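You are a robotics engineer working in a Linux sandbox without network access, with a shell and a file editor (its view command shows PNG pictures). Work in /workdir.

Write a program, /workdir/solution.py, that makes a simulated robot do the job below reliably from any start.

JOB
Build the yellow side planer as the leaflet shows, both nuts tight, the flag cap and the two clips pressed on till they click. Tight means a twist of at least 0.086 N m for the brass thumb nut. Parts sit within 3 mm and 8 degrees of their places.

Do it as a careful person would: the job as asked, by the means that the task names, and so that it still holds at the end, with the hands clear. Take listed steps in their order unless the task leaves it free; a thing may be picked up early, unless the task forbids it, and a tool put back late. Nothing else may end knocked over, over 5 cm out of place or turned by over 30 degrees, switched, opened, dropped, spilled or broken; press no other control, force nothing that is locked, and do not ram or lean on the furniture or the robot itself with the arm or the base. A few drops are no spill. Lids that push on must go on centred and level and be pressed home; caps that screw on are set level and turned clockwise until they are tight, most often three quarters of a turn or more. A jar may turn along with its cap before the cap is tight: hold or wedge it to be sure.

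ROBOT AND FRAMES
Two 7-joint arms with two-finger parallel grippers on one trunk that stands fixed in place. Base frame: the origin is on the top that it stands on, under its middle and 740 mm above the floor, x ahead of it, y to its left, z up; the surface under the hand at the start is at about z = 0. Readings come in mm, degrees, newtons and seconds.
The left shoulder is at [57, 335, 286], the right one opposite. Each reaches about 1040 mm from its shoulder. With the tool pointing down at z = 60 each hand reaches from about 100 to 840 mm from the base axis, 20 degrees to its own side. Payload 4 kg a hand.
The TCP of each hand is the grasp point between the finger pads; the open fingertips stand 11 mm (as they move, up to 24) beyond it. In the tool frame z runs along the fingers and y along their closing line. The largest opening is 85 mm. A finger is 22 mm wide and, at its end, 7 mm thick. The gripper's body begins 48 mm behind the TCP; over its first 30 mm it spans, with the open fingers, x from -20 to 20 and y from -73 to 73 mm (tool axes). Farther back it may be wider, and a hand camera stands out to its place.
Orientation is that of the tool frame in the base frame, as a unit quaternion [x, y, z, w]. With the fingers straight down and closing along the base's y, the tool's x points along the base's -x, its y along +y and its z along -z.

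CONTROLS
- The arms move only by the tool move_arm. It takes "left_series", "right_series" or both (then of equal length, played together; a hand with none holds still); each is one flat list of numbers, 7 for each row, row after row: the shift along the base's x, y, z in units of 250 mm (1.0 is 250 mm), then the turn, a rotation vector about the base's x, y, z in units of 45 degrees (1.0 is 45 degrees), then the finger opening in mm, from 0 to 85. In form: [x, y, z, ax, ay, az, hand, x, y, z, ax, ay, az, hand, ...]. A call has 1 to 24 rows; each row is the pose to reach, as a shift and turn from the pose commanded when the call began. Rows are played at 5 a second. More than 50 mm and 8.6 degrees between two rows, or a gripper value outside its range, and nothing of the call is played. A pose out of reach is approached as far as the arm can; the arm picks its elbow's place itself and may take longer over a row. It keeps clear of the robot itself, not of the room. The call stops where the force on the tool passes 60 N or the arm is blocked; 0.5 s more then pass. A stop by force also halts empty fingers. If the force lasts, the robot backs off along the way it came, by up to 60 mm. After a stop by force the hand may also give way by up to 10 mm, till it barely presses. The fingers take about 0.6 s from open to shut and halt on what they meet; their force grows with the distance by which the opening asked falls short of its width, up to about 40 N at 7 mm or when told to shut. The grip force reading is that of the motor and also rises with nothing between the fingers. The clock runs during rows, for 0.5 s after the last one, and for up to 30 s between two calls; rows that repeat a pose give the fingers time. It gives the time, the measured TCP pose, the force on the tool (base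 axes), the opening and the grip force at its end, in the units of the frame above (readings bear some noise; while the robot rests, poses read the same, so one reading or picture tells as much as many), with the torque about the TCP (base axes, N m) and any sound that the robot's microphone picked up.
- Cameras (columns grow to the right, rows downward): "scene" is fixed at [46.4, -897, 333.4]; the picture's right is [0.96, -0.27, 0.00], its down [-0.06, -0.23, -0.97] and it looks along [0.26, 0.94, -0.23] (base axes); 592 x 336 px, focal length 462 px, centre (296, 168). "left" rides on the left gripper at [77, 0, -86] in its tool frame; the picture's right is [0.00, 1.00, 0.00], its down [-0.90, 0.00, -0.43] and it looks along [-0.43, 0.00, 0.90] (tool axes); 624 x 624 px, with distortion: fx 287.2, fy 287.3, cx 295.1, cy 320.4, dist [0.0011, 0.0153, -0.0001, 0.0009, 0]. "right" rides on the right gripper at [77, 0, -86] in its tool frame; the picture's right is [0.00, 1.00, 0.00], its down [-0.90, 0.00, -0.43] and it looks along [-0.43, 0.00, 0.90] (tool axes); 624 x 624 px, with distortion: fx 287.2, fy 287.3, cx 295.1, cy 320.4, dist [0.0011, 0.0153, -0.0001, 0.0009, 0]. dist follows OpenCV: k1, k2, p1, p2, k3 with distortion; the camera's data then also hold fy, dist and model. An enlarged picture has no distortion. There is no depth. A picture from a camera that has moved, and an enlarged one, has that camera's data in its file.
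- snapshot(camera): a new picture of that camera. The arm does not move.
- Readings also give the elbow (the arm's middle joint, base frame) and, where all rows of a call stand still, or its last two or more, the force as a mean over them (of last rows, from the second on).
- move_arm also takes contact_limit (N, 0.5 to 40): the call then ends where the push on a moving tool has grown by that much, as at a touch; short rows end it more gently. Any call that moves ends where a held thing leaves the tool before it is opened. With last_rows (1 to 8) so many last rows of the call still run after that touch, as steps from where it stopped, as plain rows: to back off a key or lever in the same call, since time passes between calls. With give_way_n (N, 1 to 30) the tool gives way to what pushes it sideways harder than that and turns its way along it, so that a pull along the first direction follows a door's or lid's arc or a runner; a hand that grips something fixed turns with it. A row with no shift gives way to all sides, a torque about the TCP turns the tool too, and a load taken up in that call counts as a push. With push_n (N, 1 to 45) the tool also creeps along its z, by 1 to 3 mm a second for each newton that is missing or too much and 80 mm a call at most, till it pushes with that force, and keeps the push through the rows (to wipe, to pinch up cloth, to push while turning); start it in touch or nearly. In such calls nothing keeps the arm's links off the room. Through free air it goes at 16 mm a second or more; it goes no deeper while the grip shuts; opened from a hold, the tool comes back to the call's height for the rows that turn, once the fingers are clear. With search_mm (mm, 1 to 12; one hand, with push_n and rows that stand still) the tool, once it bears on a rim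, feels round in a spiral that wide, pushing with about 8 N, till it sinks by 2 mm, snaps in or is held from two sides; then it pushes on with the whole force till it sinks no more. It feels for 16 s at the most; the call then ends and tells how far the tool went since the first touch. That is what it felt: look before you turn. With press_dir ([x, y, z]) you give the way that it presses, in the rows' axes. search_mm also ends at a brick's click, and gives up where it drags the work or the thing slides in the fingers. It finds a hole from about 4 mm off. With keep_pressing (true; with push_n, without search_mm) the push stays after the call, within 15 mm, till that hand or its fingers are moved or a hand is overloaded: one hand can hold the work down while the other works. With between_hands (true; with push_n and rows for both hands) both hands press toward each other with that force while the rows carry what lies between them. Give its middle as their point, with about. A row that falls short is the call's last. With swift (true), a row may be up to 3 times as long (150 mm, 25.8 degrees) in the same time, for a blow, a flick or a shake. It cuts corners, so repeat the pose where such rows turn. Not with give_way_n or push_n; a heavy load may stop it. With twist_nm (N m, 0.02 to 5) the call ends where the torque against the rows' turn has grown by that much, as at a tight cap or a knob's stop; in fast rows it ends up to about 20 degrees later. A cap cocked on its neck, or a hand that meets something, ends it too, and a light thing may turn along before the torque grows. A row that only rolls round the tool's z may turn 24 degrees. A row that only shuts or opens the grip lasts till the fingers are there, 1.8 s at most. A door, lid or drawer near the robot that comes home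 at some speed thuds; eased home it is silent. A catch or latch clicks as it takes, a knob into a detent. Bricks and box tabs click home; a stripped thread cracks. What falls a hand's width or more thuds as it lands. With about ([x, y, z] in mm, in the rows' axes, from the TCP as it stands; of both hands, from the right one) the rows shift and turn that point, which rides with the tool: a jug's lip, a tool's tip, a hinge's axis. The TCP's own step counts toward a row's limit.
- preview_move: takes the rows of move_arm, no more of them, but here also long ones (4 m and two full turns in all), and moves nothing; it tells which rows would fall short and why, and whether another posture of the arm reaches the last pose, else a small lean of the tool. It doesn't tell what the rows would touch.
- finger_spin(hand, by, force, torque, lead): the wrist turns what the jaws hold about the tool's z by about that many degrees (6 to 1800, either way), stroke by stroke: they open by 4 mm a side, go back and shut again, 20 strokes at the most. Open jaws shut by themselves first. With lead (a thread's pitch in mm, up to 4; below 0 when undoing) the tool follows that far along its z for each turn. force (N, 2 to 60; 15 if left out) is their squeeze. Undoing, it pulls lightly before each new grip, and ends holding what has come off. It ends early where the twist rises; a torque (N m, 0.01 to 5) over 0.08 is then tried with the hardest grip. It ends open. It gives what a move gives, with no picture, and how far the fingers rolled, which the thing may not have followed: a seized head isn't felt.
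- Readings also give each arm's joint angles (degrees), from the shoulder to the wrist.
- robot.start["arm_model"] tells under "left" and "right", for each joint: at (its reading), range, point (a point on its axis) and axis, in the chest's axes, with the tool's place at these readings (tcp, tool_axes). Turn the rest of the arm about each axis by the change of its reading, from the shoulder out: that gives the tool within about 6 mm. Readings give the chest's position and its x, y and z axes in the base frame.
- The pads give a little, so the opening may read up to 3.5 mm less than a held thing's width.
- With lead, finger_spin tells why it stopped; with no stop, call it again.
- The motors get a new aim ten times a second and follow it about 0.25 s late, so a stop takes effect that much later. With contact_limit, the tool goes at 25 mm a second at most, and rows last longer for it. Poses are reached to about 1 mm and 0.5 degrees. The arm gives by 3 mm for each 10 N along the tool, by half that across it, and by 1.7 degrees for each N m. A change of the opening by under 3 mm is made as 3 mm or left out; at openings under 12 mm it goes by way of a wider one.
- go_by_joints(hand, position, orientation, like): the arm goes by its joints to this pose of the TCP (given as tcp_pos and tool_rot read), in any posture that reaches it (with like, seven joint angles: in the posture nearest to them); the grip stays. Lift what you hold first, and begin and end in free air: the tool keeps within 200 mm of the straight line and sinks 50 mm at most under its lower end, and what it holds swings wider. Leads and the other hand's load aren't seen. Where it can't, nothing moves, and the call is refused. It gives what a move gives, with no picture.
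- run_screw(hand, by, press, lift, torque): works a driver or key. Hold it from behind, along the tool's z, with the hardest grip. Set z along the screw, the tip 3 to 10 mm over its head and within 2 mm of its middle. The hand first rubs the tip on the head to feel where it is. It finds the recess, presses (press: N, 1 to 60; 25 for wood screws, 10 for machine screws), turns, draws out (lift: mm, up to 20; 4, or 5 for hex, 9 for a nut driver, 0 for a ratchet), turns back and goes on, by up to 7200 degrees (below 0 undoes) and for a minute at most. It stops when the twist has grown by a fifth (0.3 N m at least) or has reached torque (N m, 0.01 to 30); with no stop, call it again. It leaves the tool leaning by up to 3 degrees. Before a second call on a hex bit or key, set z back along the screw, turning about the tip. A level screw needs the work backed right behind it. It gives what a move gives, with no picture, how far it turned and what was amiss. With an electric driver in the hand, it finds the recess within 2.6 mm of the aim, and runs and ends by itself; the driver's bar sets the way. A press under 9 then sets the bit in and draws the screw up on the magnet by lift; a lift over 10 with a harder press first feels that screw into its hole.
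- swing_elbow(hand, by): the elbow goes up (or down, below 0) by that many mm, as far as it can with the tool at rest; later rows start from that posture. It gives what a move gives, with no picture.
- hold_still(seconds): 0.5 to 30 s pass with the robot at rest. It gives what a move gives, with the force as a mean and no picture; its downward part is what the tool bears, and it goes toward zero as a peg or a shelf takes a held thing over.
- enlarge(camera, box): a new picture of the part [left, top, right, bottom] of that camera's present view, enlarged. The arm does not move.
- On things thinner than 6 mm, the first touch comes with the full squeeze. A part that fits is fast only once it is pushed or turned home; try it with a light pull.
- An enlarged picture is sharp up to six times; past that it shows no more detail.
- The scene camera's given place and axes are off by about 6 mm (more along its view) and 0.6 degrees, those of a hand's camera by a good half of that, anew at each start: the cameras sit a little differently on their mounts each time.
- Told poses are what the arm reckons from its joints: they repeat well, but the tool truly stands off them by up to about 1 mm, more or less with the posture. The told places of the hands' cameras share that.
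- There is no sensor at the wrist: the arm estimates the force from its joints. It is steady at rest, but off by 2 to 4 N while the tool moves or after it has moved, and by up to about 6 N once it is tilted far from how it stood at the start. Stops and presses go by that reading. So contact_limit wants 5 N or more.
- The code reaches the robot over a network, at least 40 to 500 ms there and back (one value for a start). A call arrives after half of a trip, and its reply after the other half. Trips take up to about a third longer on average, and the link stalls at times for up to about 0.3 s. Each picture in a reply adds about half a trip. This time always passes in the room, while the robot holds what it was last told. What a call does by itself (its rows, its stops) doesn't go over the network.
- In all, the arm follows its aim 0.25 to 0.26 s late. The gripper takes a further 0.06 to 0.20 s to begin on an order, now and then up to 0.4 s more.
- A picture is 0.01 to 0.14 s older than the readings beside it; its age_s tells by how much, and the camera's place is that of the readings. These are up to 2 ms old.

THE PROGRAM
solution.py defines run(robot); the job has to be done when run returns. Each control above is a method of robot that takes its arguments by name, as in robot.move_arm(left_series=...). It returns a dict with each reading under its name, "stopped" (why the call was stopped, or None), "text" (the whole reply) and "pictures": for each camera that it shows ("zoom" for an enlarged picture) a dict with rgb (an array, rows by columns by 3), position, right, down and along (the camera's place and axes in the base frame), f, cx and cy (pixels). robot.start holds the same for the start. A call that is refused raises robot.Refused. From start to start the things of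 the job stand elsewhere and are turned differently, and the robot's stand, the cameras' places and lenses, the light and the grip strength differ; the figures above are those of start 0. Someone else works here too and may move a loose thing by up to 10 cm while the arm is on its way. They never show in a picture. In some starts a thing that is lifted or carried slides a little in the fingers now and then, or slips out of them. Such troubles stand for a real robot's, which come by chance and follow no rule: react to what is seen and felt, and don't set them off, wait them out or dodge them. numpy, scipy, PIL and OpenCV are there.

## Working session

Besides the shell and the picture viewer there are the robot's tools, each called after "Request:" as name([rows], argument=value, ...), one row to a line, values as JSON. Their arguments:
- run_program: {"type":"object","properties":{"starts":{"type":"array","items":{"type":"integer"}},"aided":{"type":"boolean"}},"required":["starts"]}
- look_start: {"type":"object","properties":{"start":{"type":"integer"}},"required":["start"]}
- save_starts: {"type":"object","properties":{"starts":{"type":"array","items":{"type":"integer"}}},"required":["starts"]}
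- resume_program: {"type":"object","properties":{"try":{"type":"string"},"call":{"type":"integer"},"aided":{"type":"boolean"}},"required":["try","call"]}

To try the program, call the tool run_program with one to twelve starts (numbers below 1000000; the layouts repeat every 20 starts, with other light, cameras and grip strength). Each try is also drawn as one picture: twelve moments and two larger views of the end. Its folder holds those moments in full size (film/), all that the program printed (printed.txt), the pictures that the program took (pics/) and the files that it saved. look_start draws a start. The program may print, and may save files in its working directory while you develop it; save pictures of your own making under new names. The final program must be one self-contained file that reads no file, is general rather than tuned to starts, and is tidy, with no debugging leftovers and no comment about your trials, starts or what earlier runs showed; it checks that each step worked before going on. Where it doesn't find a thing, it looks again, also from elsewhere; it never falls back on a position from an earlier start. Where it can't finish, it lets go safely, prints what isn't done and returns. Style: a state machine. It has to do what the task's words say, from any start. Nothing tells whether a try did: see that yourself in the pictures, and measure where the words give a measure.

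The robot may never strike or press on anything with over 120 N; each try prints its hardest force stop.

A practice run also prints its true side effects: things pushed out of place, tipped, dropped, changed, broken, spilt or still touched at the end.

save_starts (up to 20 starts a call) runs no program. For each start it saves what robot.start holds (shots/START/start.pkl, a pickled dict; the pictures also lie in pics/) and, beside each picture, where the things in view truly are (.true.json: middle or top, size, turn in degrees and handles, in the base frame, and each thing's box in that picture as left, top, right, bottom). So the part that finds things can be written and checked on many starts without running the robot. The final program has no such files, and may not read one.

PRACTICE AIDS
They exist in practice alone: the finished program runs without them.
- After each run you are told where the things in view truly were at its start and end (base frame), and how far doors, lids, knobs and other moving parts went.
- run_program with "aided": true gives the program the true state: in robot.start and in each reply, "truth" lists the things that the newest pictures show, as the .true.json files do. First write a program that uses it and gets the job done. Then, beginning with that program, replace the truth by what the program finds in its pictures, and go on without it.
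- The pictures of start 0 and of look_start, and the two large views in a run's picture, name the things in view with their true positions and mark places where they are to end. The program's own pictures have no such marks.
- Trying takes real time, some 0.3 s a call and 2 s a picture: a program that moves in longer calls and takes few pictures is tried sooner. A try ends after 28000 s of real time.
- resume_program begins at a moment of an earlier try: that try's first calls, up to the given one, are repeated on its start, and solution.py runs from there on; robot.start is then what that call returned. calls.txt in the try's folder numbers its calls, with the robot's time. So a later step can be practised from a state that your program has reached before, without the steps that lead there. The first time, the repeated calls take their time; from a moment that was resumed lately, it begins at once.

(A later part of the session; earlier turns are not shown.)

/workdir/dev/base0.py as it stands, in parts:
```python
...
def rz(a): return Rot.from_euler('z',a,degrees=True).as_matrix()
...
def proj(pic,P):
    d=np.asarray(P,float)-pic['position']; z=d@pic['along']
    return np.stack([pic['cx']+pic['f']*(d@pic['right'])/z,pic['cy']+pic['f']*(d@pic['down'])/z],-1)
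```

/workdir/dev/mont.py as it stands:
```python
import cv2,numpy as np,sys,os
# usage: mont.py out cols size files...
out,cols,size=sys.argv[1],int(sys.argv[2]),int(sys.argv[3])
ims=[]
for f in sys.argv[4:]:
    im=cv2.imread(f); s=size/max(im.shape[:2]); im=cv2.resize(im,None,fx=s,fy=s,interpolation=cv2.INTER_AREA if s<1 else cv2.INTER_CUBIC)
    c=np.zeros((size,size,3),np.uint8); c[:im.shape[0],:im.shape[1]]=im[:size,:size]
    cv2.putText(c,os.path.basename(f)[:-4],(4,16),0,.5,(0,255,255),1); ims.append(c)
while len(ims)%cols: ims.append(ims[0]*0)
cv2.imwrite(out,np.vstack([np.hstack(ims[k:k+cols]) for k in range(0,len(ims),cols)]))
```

View /workdir/v/a.png

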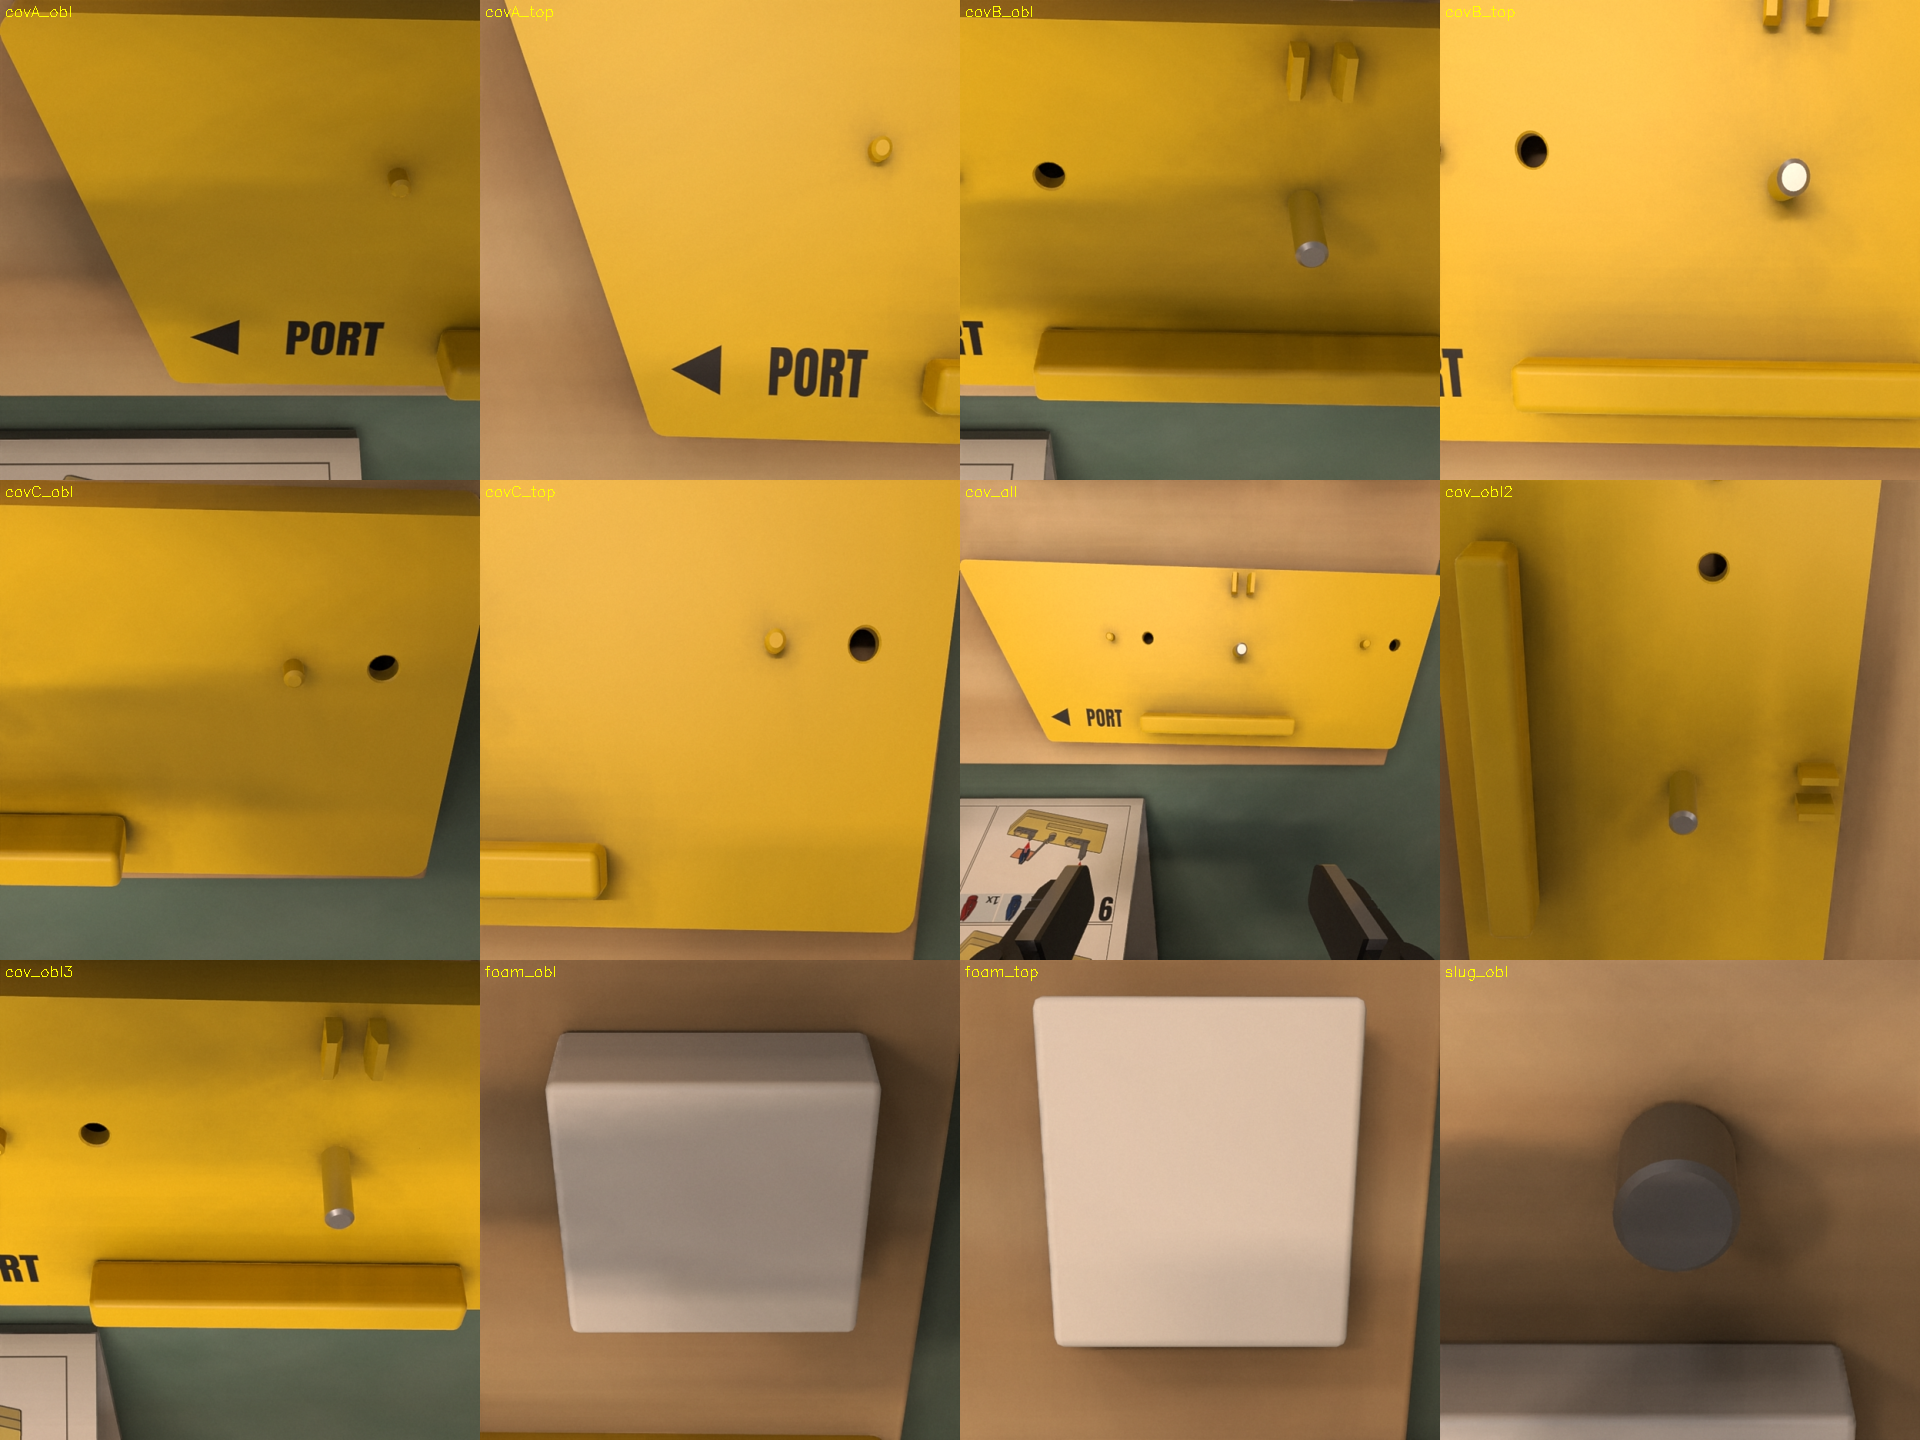

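View /workdir/v/b.png

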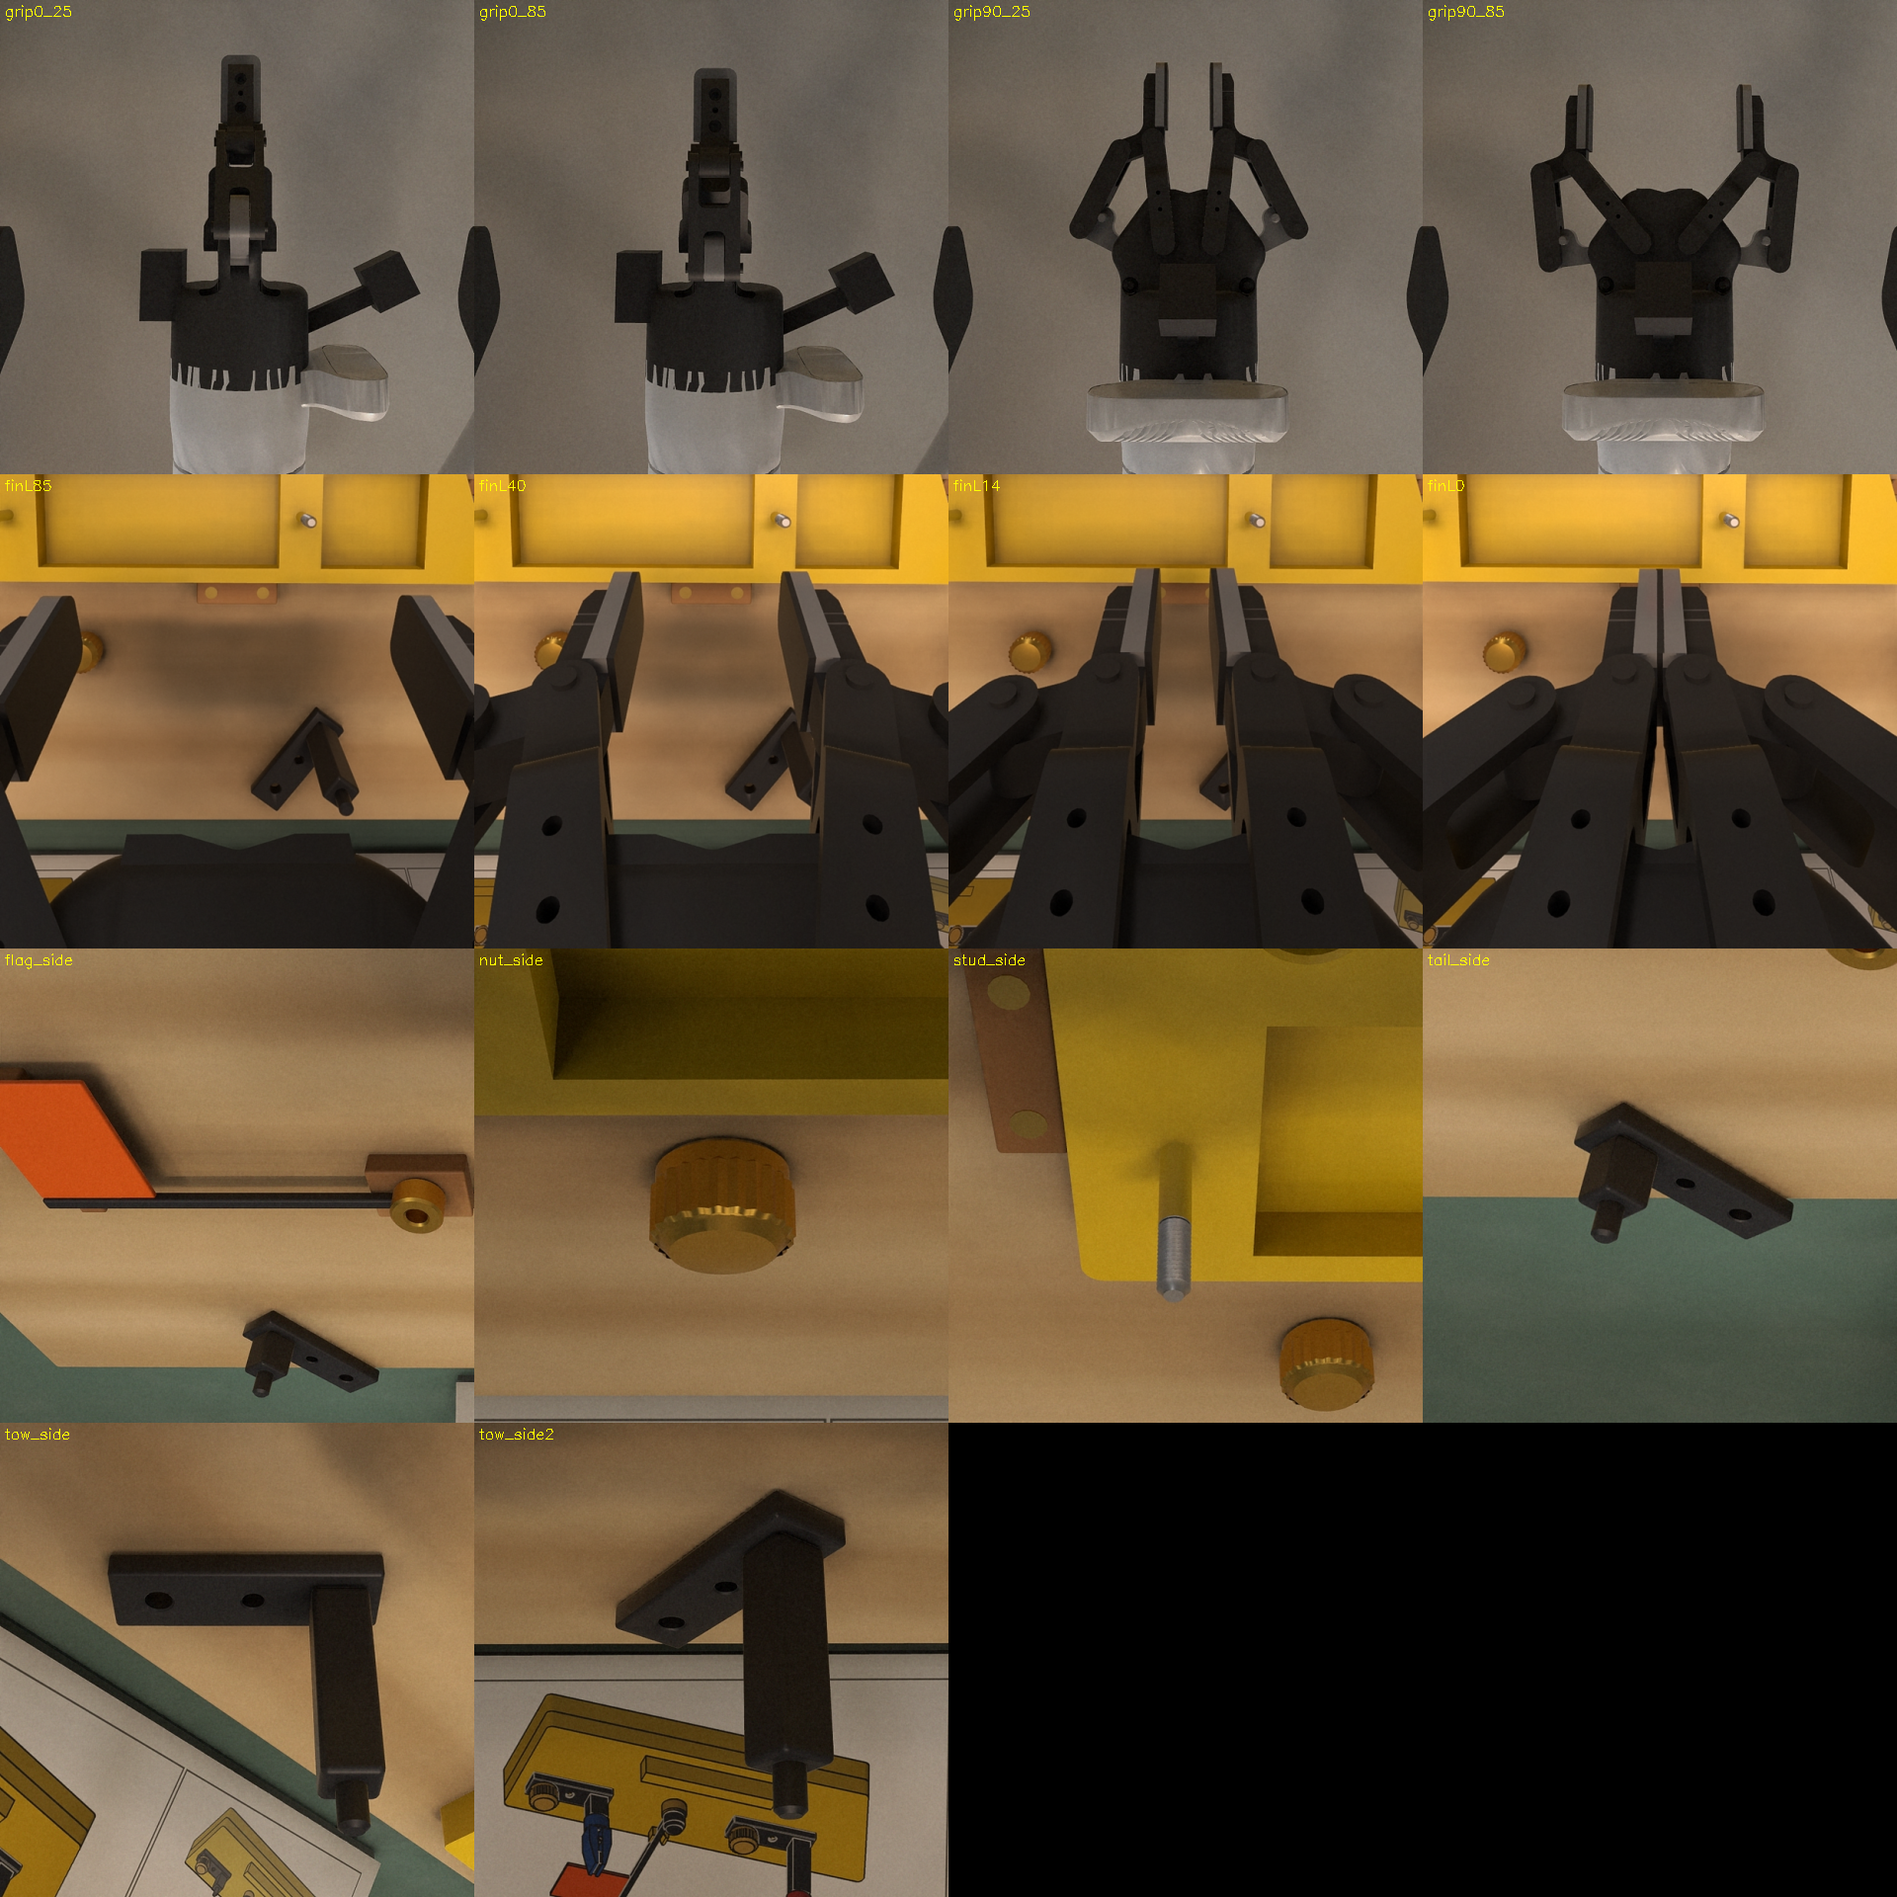

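```bash
cd /workdir
python3 - <<'EOF'
import pickle,numpy as np
from scipy.spatial.transform import Rotation as Rot
np.set_printoptions(precision=3,suppress=True,linewidth=200)
for i in range(0,20,2):
    s=pickle.load(open(f'shots/{i}/start.pkl','rb'))
    for h in ('left','right'):
        p=s['pictures'][h];R=Rot.from_quat(s[h+'_tool_rot']).as_matrix()
        print(i,h[0],np.round(R.T@(p['position']-s[h+'_tcp_pos']),1),R.T@p['along'],p['f'],p['cx'],p['cy'],p['rgb'].shape[:2],s[h+'_joint angles'],s['chest position'])
s=pickle.load(open('runs/004_start0/start.pkl','rb'));log=pickle.load(open('runs/004_start0/log.pkl','rb'))
def fk(m,q):
    R=np.eye(3);t=np.zeros(3)
    for j in range(7):
        a=np.array(m['axis'][j]);a/=np.linalg.norm(a);p=np.array(m['point'][j])
        Rj=Rot.from_rotvec(a*np.radians(q[j]-m['at'][j])).as_matrix()
        t=t+R@(p-Rj@p);R=R@Rj
    return R@m['tcp']+t+[0,0,285.7],R@np.array(m['tool_axes']).T
for h in ('left','right'):
    E=[]
    for n,kw,r in log:
        if 'left_tcp_pos' in r:
            p,R=fk(s['arm_model'][h],r[h+'_joint angles']);E.append(np.r_[p-r[h+'_tcp_pos'],np.degrees(Rot.from_matrix(R@Rot.from_quat(r[h+'_tool_rot']).as_matrix().T).as_rotvec())])
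    E=np.array(E);print(h,np.abs(E).max(0),E.std(0))
    print(fk(s['arm_model'][h],np.zeros(7)))
EOF
```

```text
0 l [ 76.2   1.  -85.5] [-0.43   0.     0.903] 287.2 295.1 320.4 (624, 624) [-30.7, 23.2, -57.8, 83.5, 19.7, 84.0, 153.2] [0.1, -0.1, 285.7]
0 r [ 75.5  -0.  -87.6] [-0.431 -0.     0.903] 287.2 295.1 320.4 (624, 624) [-11.7, 17.1, -46.0, 88.8, 12.4, 79.2, 144.7] [0.1, -0.1, 285.7]
2 l [ 77.1  -0.7 -85.3] [-0.431  0.001  0.903] 287.2 295.1 320.4 (624, 624) [-15.8, 25.2, -60.4, 89.1, 22.1, 78.7, 133.4] [0.1, -0.1, 285.7]
2 r [ 77.9  -0.2 -87.4] [-0.431  0.     0.902] 287.2 295.1 320.4 (624, 624) [-22.4, 32.3, -58.2, 87.7, 27.9, 75.7, 141.2] [0.1, -0.1, 285.7]
4 l [ 76.4   0.7 -85. ] [-0.431 -0.     0.903] 287.2 295.1 320.4 (624, 624) [-35.6, 32.3, -74.5, 85.0, 31.0, 86.0, 141.3] [0.1, -0.2, 285.6]
4 r [ 75.6   0.1 -87.9] [-0.43   0.     0.903] 287.2 295.1 320.4 (624, 624) [-6.6, 21.4, -43.4, 93.9, 15.4, 70.8, 140.0] [0.1, -0.2, 285.6]
6 l [ 77.1  -0.6 -85.3] [-0.429 -0.     0.903] 287.2 295.1 320.4 (624, 624) [16.5, 9.5, -23.5, 87.3, 3.8, 84.0, 139.7] [0.0, 0.1, 285.8]
6 r [ 78.   -0.4 -87.6] [-0.43   0.     0.903] 287.2 295.1 320.4 (624, 624) [-40.7, 33.9, -81.2, 86.2, 33.5, 88.3, 140.1] [0.0, 0.1, 285.8]
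8 l [ 77.9  -0.3 -85. ] [-0.431  0.002  0.902] 287.2 295.1 320.4 (624, 624) [-33.8, 22.3, -72.1, 96.4, 21.8, 77.2, 138.0] [-0.1, -0.2, 285.6]
8 r [ 77.2   1.4 -88. ] [-0.432  0.002  0.902] 287.2 295.1 320.4 (624, 624) [-0.4, 19.7, -39.1, 81.4, 12.4, 83.2, 141.4] [-0.1, -0.2, 285.6]
10 l [ 75.8   0.9 -85.1] [-0.428 -0.001  0.904] 287.2 295.1 320.4 (624, 624) [-52.8, 33.8, -89.2, 91.2, 33.8, 88.6, 142.8] [0.0, -0.0, 285.7]
10 r [ 75.4  -0.3 -88. ] [-0.429 -0.002  0.903] 287.2 295.1 320.4 (624, 624) [32.1, 14.4, -11.4, 83.9, 2.9, 82.0, 136.4] [0.0, -0.0, 285.7]
12 l [ 75.8  -0.6 -85.3] [-0.429  0.     0.903] 287.2 295.1 320.4 (624, 624) [-30.7, 23.0, -57.7, 83.0, 19.4, 84.5, 153.3] [-0.1, -0.0, 285.8]
12 r [ 76.2  -1.3 -86.8] [-0.43   0.001  0.903] 287.2 295.1 320.4 (624, 624) [36.0, 15.7, -8.2, 82.1, 2.2, 82.3, 135.8] [-0.1, -0.0, 285.8]
14 l [ 77.7   0.  -85.4] [-0.431  0.001  0.902] 287.2 295.1 320.4 (624, 624) [-32.0, 23.3, -71.5, 96.4, 22.6, 76.8, 136.7] [-0.1, 0.1, 285.9]
14 r [ 77.    1.1 -87.7] [-0.43   0.     0.903] 287.2 295.1 320.4 (624, 624) [0.2, 20.1, -35.8, 90.2, 12.2, 73.7, 142.2] [-0.1, 0.1, 285.9]
16 l [ 75.9   0.  -85.6] [-0.43   0.001  0.903] 287.2 295.1 320.4 (624, 624) [20.0, 37.2, -21.6, 58.9, 12.9, 86.0, 141.6] [0.2, 0.1, 285.9]
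16 r [ 76.6  -0.6 -87.1] [-0.431  0.001  0.903] 287.2 295.1 320.4 (624, 624) [37.5, 28.6, 70.0, 83.7, -26.8, 86.2, -147.9] [0.2, 0.1, 285.9]
18 l [ 76.9   0.9 -85.4] [-0.43   0.001  0.903] 287.2 295.1 320.4 (624, 624) [1.8, 10.6, -22.8, 87.0, 4.1, 83.2, 155.3] [0.0, -0.0, 286.0]
18 r [ 76.3   0.8 -87.6] [-0.43   0.     0.903] 287.2 295.1 320.4 (624, 624) [5.8, 21.3, -34.0, 80.8, 11.9, 81.5, 140.2] [0.0, -0.0, 286.0]
left [0.786 0.663 0.797 0.142 0.145 0.213] [0.302 0.292 0.224 0.054 0.065 0.056]
(array([  59.99 ,  328.741, 1330.351]), array([[-1.,  0.,  0.],
       [-0., -1., -0.],
       [ 0., -0.,  1.]]))
right [0.6   0.709 0.674 0.176 0.167 0.138] [0.236 0.285 0.175 0.059 0.062 0.066]
(array([  59.934, -328.557, 1330.389]), array([[-1.,  0.,  0.],
       [-0., -1.,  0.],
       [ 0.,  0.,  1.]]))
```

```bash
cd /workdir; python3 - <<'EOF'
import pickle,numpy as np,glob
from scipy.spatial.transform import Rotation as Rot
np.set_printoptions(precision=3,suppress=True,linewidth=200)
for h,pat in (('left','calL*'),('left','cov*top'),('right','calR*')):
  for f in sorted(glob.glob(f'runs/004_start0/{pat}.pkl')):
    p=pickle.load(open(f,'rb'));s=p['state'];R=Rot.from_quat(s[h+'_tool_rot']).as_matrix()
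    print(f[-12:],np.round(R.T@(p['position']-s[h+'_tcp_pos']),1),R.T@p['along'],R.T@p['right'],p['f'],p['cx'],p['cy'],s[h+'_tcp_pos'])
for f in sorted(glob.glob(f'runs/004_start0/fin*.pkl')):
    p=pickle.load(open(f,'rb'));s=p['state'];print(f,s['left_grip_width'],s['left_finger_force'],p['f'],p['cx'],p['cy'])
for i in range(1,20,2):
    s=pickle.load(open(f'shots/{i}/start.pkl','rb'))
    print(i,[(s['pictures'][h]['f'],s['pictures'][h]['cx'],s[h+'_joint angles'][2],s[h+'_joint angles'][6]) for h in ('left','right')])
EOF
```

```text
t0/calL0.pkl [ 76.1   1.  -85. ] [-0.431 -0.001  0.903] [0.001 1.    0.002] 469.6 313.4 345.5 [330.0, -40.3, 140.0]
t0/calL1.pkl [ 75.9  -0.3 -85.3] [-0.43   0.     0.903] [ 0.  1. -0.] 469.6 315.1 347.9 [329.2, -39.0, 140.4]
t0/calL2.pkl [ 76.5  -0.7 -84.9] [-0.429  0.001  0.903] [ 0.002  1.    -0.   ] 469.9 312.6 347.1 [330.2, -39.5, 140.0]
t0/calL3.pkl [ 77.3  -0.9 -85.4] [-0.43   0.001  0.903] [ 0.002  1.    -0.   ] 469.6 313.4 347.1 [329.9, -40.0, 139.9]
t0/calL4.pkl [ 76.2  -0.3 -85.1] [-0.429 -0.     0.903] [0.001 1.    0.   ] 469.6 313.4 348.6 [330.3, -76.9, 134.0]
t0/calL5.pkl [ 76.5   0.7 -85.1] [-0.43   0.001  0.903] [ 0.001  1.    -0.   ] 472.1 315.1 344.1 [282.9, -39.5, 129.6]
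t0/calL6.pkl [ 76.    1.  -85.5] [-0.43  -0.001  0.903] [0.001 1.    0.002] 469.9 311.0 345.5 [366.7, -41.2, 133.7]
covA_top.pkl [ 76.4   0.8 -85.4] [-0.43  -0.001  0.903] [0.002 1.    0.002] 990.6 314.3 784.5 [525.0, 130.4, 119.7]
covB_top.pkl [ 76.4   1.  -85.4] [-0.431  0.001  0.902] [0.002 1.    0.   ] 996.0 319.5 787.2 [525.4, 210.4, 120.5]
covC_top.pkl [ 76.3   1.1 -85.7] [-0.431  0.     0.902] [0.001 1.    0.   ] 990.6 310.9 782.8 [524.6, 289.2, 119.6]
t0/calR0.pkl [ 75.5   0.1 -87.6] [-0.43   0.     0.903] [0.002 1.    0.   ] 469.6 313.4 345.5 [329.9, -39.5, 139.9]
t0/calR1.pkl [ 75.8  -1.  -87.8] [-0.429  0.001  0.903] [ 0.002  1.    -0.   ] 469.6 315.1 343.9 [329.1, -40.5, 139.5]
t0/calR2.pkl [ 77.5  -1.  -87.5] [-0.431  0.001  0.902] [ 0.002  1.    -0.001] 509.1 316.9 365.9 [327.9, -40.4, 159.4]
t0/calR3.pkl [ 77.4  -1.3 -87.5] [-0.429  0.002  0.903] [ 0.002  1.    -0.001] 529.0 319.0 378.1 [326.5, -40.4, 170.2]
t0/calR4.pkl [ 76.1  -1.1 -87.6] [-0.429 -0.     0.903] [0.001 1.    0.001] 468.4 314.2 345.4 [329.7, -77.5, 132.9]
t0/calR5.pkl [ 75.1   0.  -86.8] [-0.431  0.001  0.902] [ 0.003  1.    -0.   ] 469.9 312.6 345.5 [283.3, -40.3, 129.7]
t0/calR6.pkl [ 76.4  -0.  -87.9] [-0.431 -0.     0.902] [0.    1.    0.001] 469.6 311.8 344.7 [366.6, -40.7, 133.4]
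runs/004_start0/finL0.pkl 0.0 29.6 579.2 312.5 64.6
runs/004_start0/finL14.pkl 14.3 0.1 579.2 312.5 64.6
runs/004_start0/finL25.pkl 25.1 0.1 579.2 312.5 64.6
runs/004_start0/finL40.pkl 40.3 0.0 579.2 312.5 64.6
runs/004_start0/finL55.pkl 55.2 0.1 579.2 312.5 64.6
runs/004_start0/finL70.pkl 70.4 0.1 579.2 312.5 64.6
runs/004_start0/finL85.pkl 85.2 0.0 579.2 312.5 64.6
1 [(287.2, 295.1, 56.9, -155.0), (287.2, 295.1, -32.5, 139.6)]
3 [(287.2, 295.1, -70.9, 144.1), (287.2, 295.1, -16.2, 142.7)]
5 [(287.2, 295.1, -73.3, 146.6), (287.2, 295.1, -3.2, 134.8)]
7 [(287.2, 295.1, -75.8, 142.3), (287.2, 295.1, -41.1, 143.4)]
9 [(287.2, 295.1, 33.7, -152.9), (287.2, 295.1, -2.4, 132.6)]
11 [(287.2, 295.1, 73.3, -141.6), (287.2, 295.1, -18.3, 142.0)]
13 [(287.2, 295.1, -27.7, 161.9), (287.2, 295.1, -30.2, 138.0)]
15 [(287.2, 295.1, 77.8, 148.1), (287.2, 295.1, -31.8, 140.8)]
17 [(287.2, 295.1, -89.7, 140.8), (287.2, 295.1, -33.4, 139.2)]
19 [(287.2, 295.1, 54.5, -151.4), (287.2, 295.1, -22.0, 137.7)]
```

```bash
cd /workdir; cat > dev/rect.py <<'EOF'
import cv2,numpy as np,pickle,sys
sys.path.insert(0,'/workdir/dev')
from base0 import *
def rect(p,O,eu,ev,ur,vr,s,grid=5,lab=10):
    if isinstance(p,str): p=pickle.load(open(p,'rb'))
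    uu,vv=np.meshgrid(np.arange(ur[0],ur[1],1/s),np.arange(vr[0],vr[1],1/s))
    P=np.array(O,float)+uu[...,None]*np.array(eu,float)+vv[...,None]*np.array(ev,float)
    u=proj(p,P).astype(np.float32)
    im=cv2.remap(p['rgb'],u[...,0],u[...,1],cv2.INTER_CUBIC)[...,::-1].copy()
    im=(255*(im/255.)**.7).astype(np.uint8)
    o=im.copy()
    for a in range(int(np.ceil(ur[0]/grid))*grid,int(ur[1]),grid):
        x=int(round((a-ur[0])*s)); cv2.line(o,(x,0),(x,im.shape[0]),(255,255,0) if a%lab else (255,0,255),1)
    for a in range(int(np.ceil(vr[0]/grid))*grid,int(vr[1]),grid):
        y=int(round((a-vr[0])*s)); cv2.line(o,(0,y),(im.shape[1],y),(255,255,0) if a%lab else (255,0,255),1)
    im=cv2.addWeighted(im,.75,o,.25,0)
    for a in range(int(np.ceil(ur[0]/lab))*lab,int(ur[1]),lab): cv2.putText(im,str(a),(int((a-ur[0])*s)-8,10),0,.35,(255,255,255),1)
    for a in range(int(np.ceil(vr[0]/lab))*lab,int(vr[1]),lab): cv2.putText(im,str(a),(0,int((a-vr[0])*s)+3),0,.35,(255,255,255),1)
    return im
EOF
python3 - <<'EOF'
import sys; sys.path.insert(0,'dev')
from rect import *
a=rect('runs/004_start0/calR0.pkl',[330,-40,30],[0,1,0],[1,0,0],(-130,130),(-50,50),6)
b=rect('runs/004_start0/cov_all.pkl',[448,211,30],rz(179)@[0,1,0],rz(179)@[1,0,0],(-130,130),(-50,50),6)
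cv2.imwrite('v/a.png',np.vstack([a,b]))
EOF
```

```text
(no output)
```

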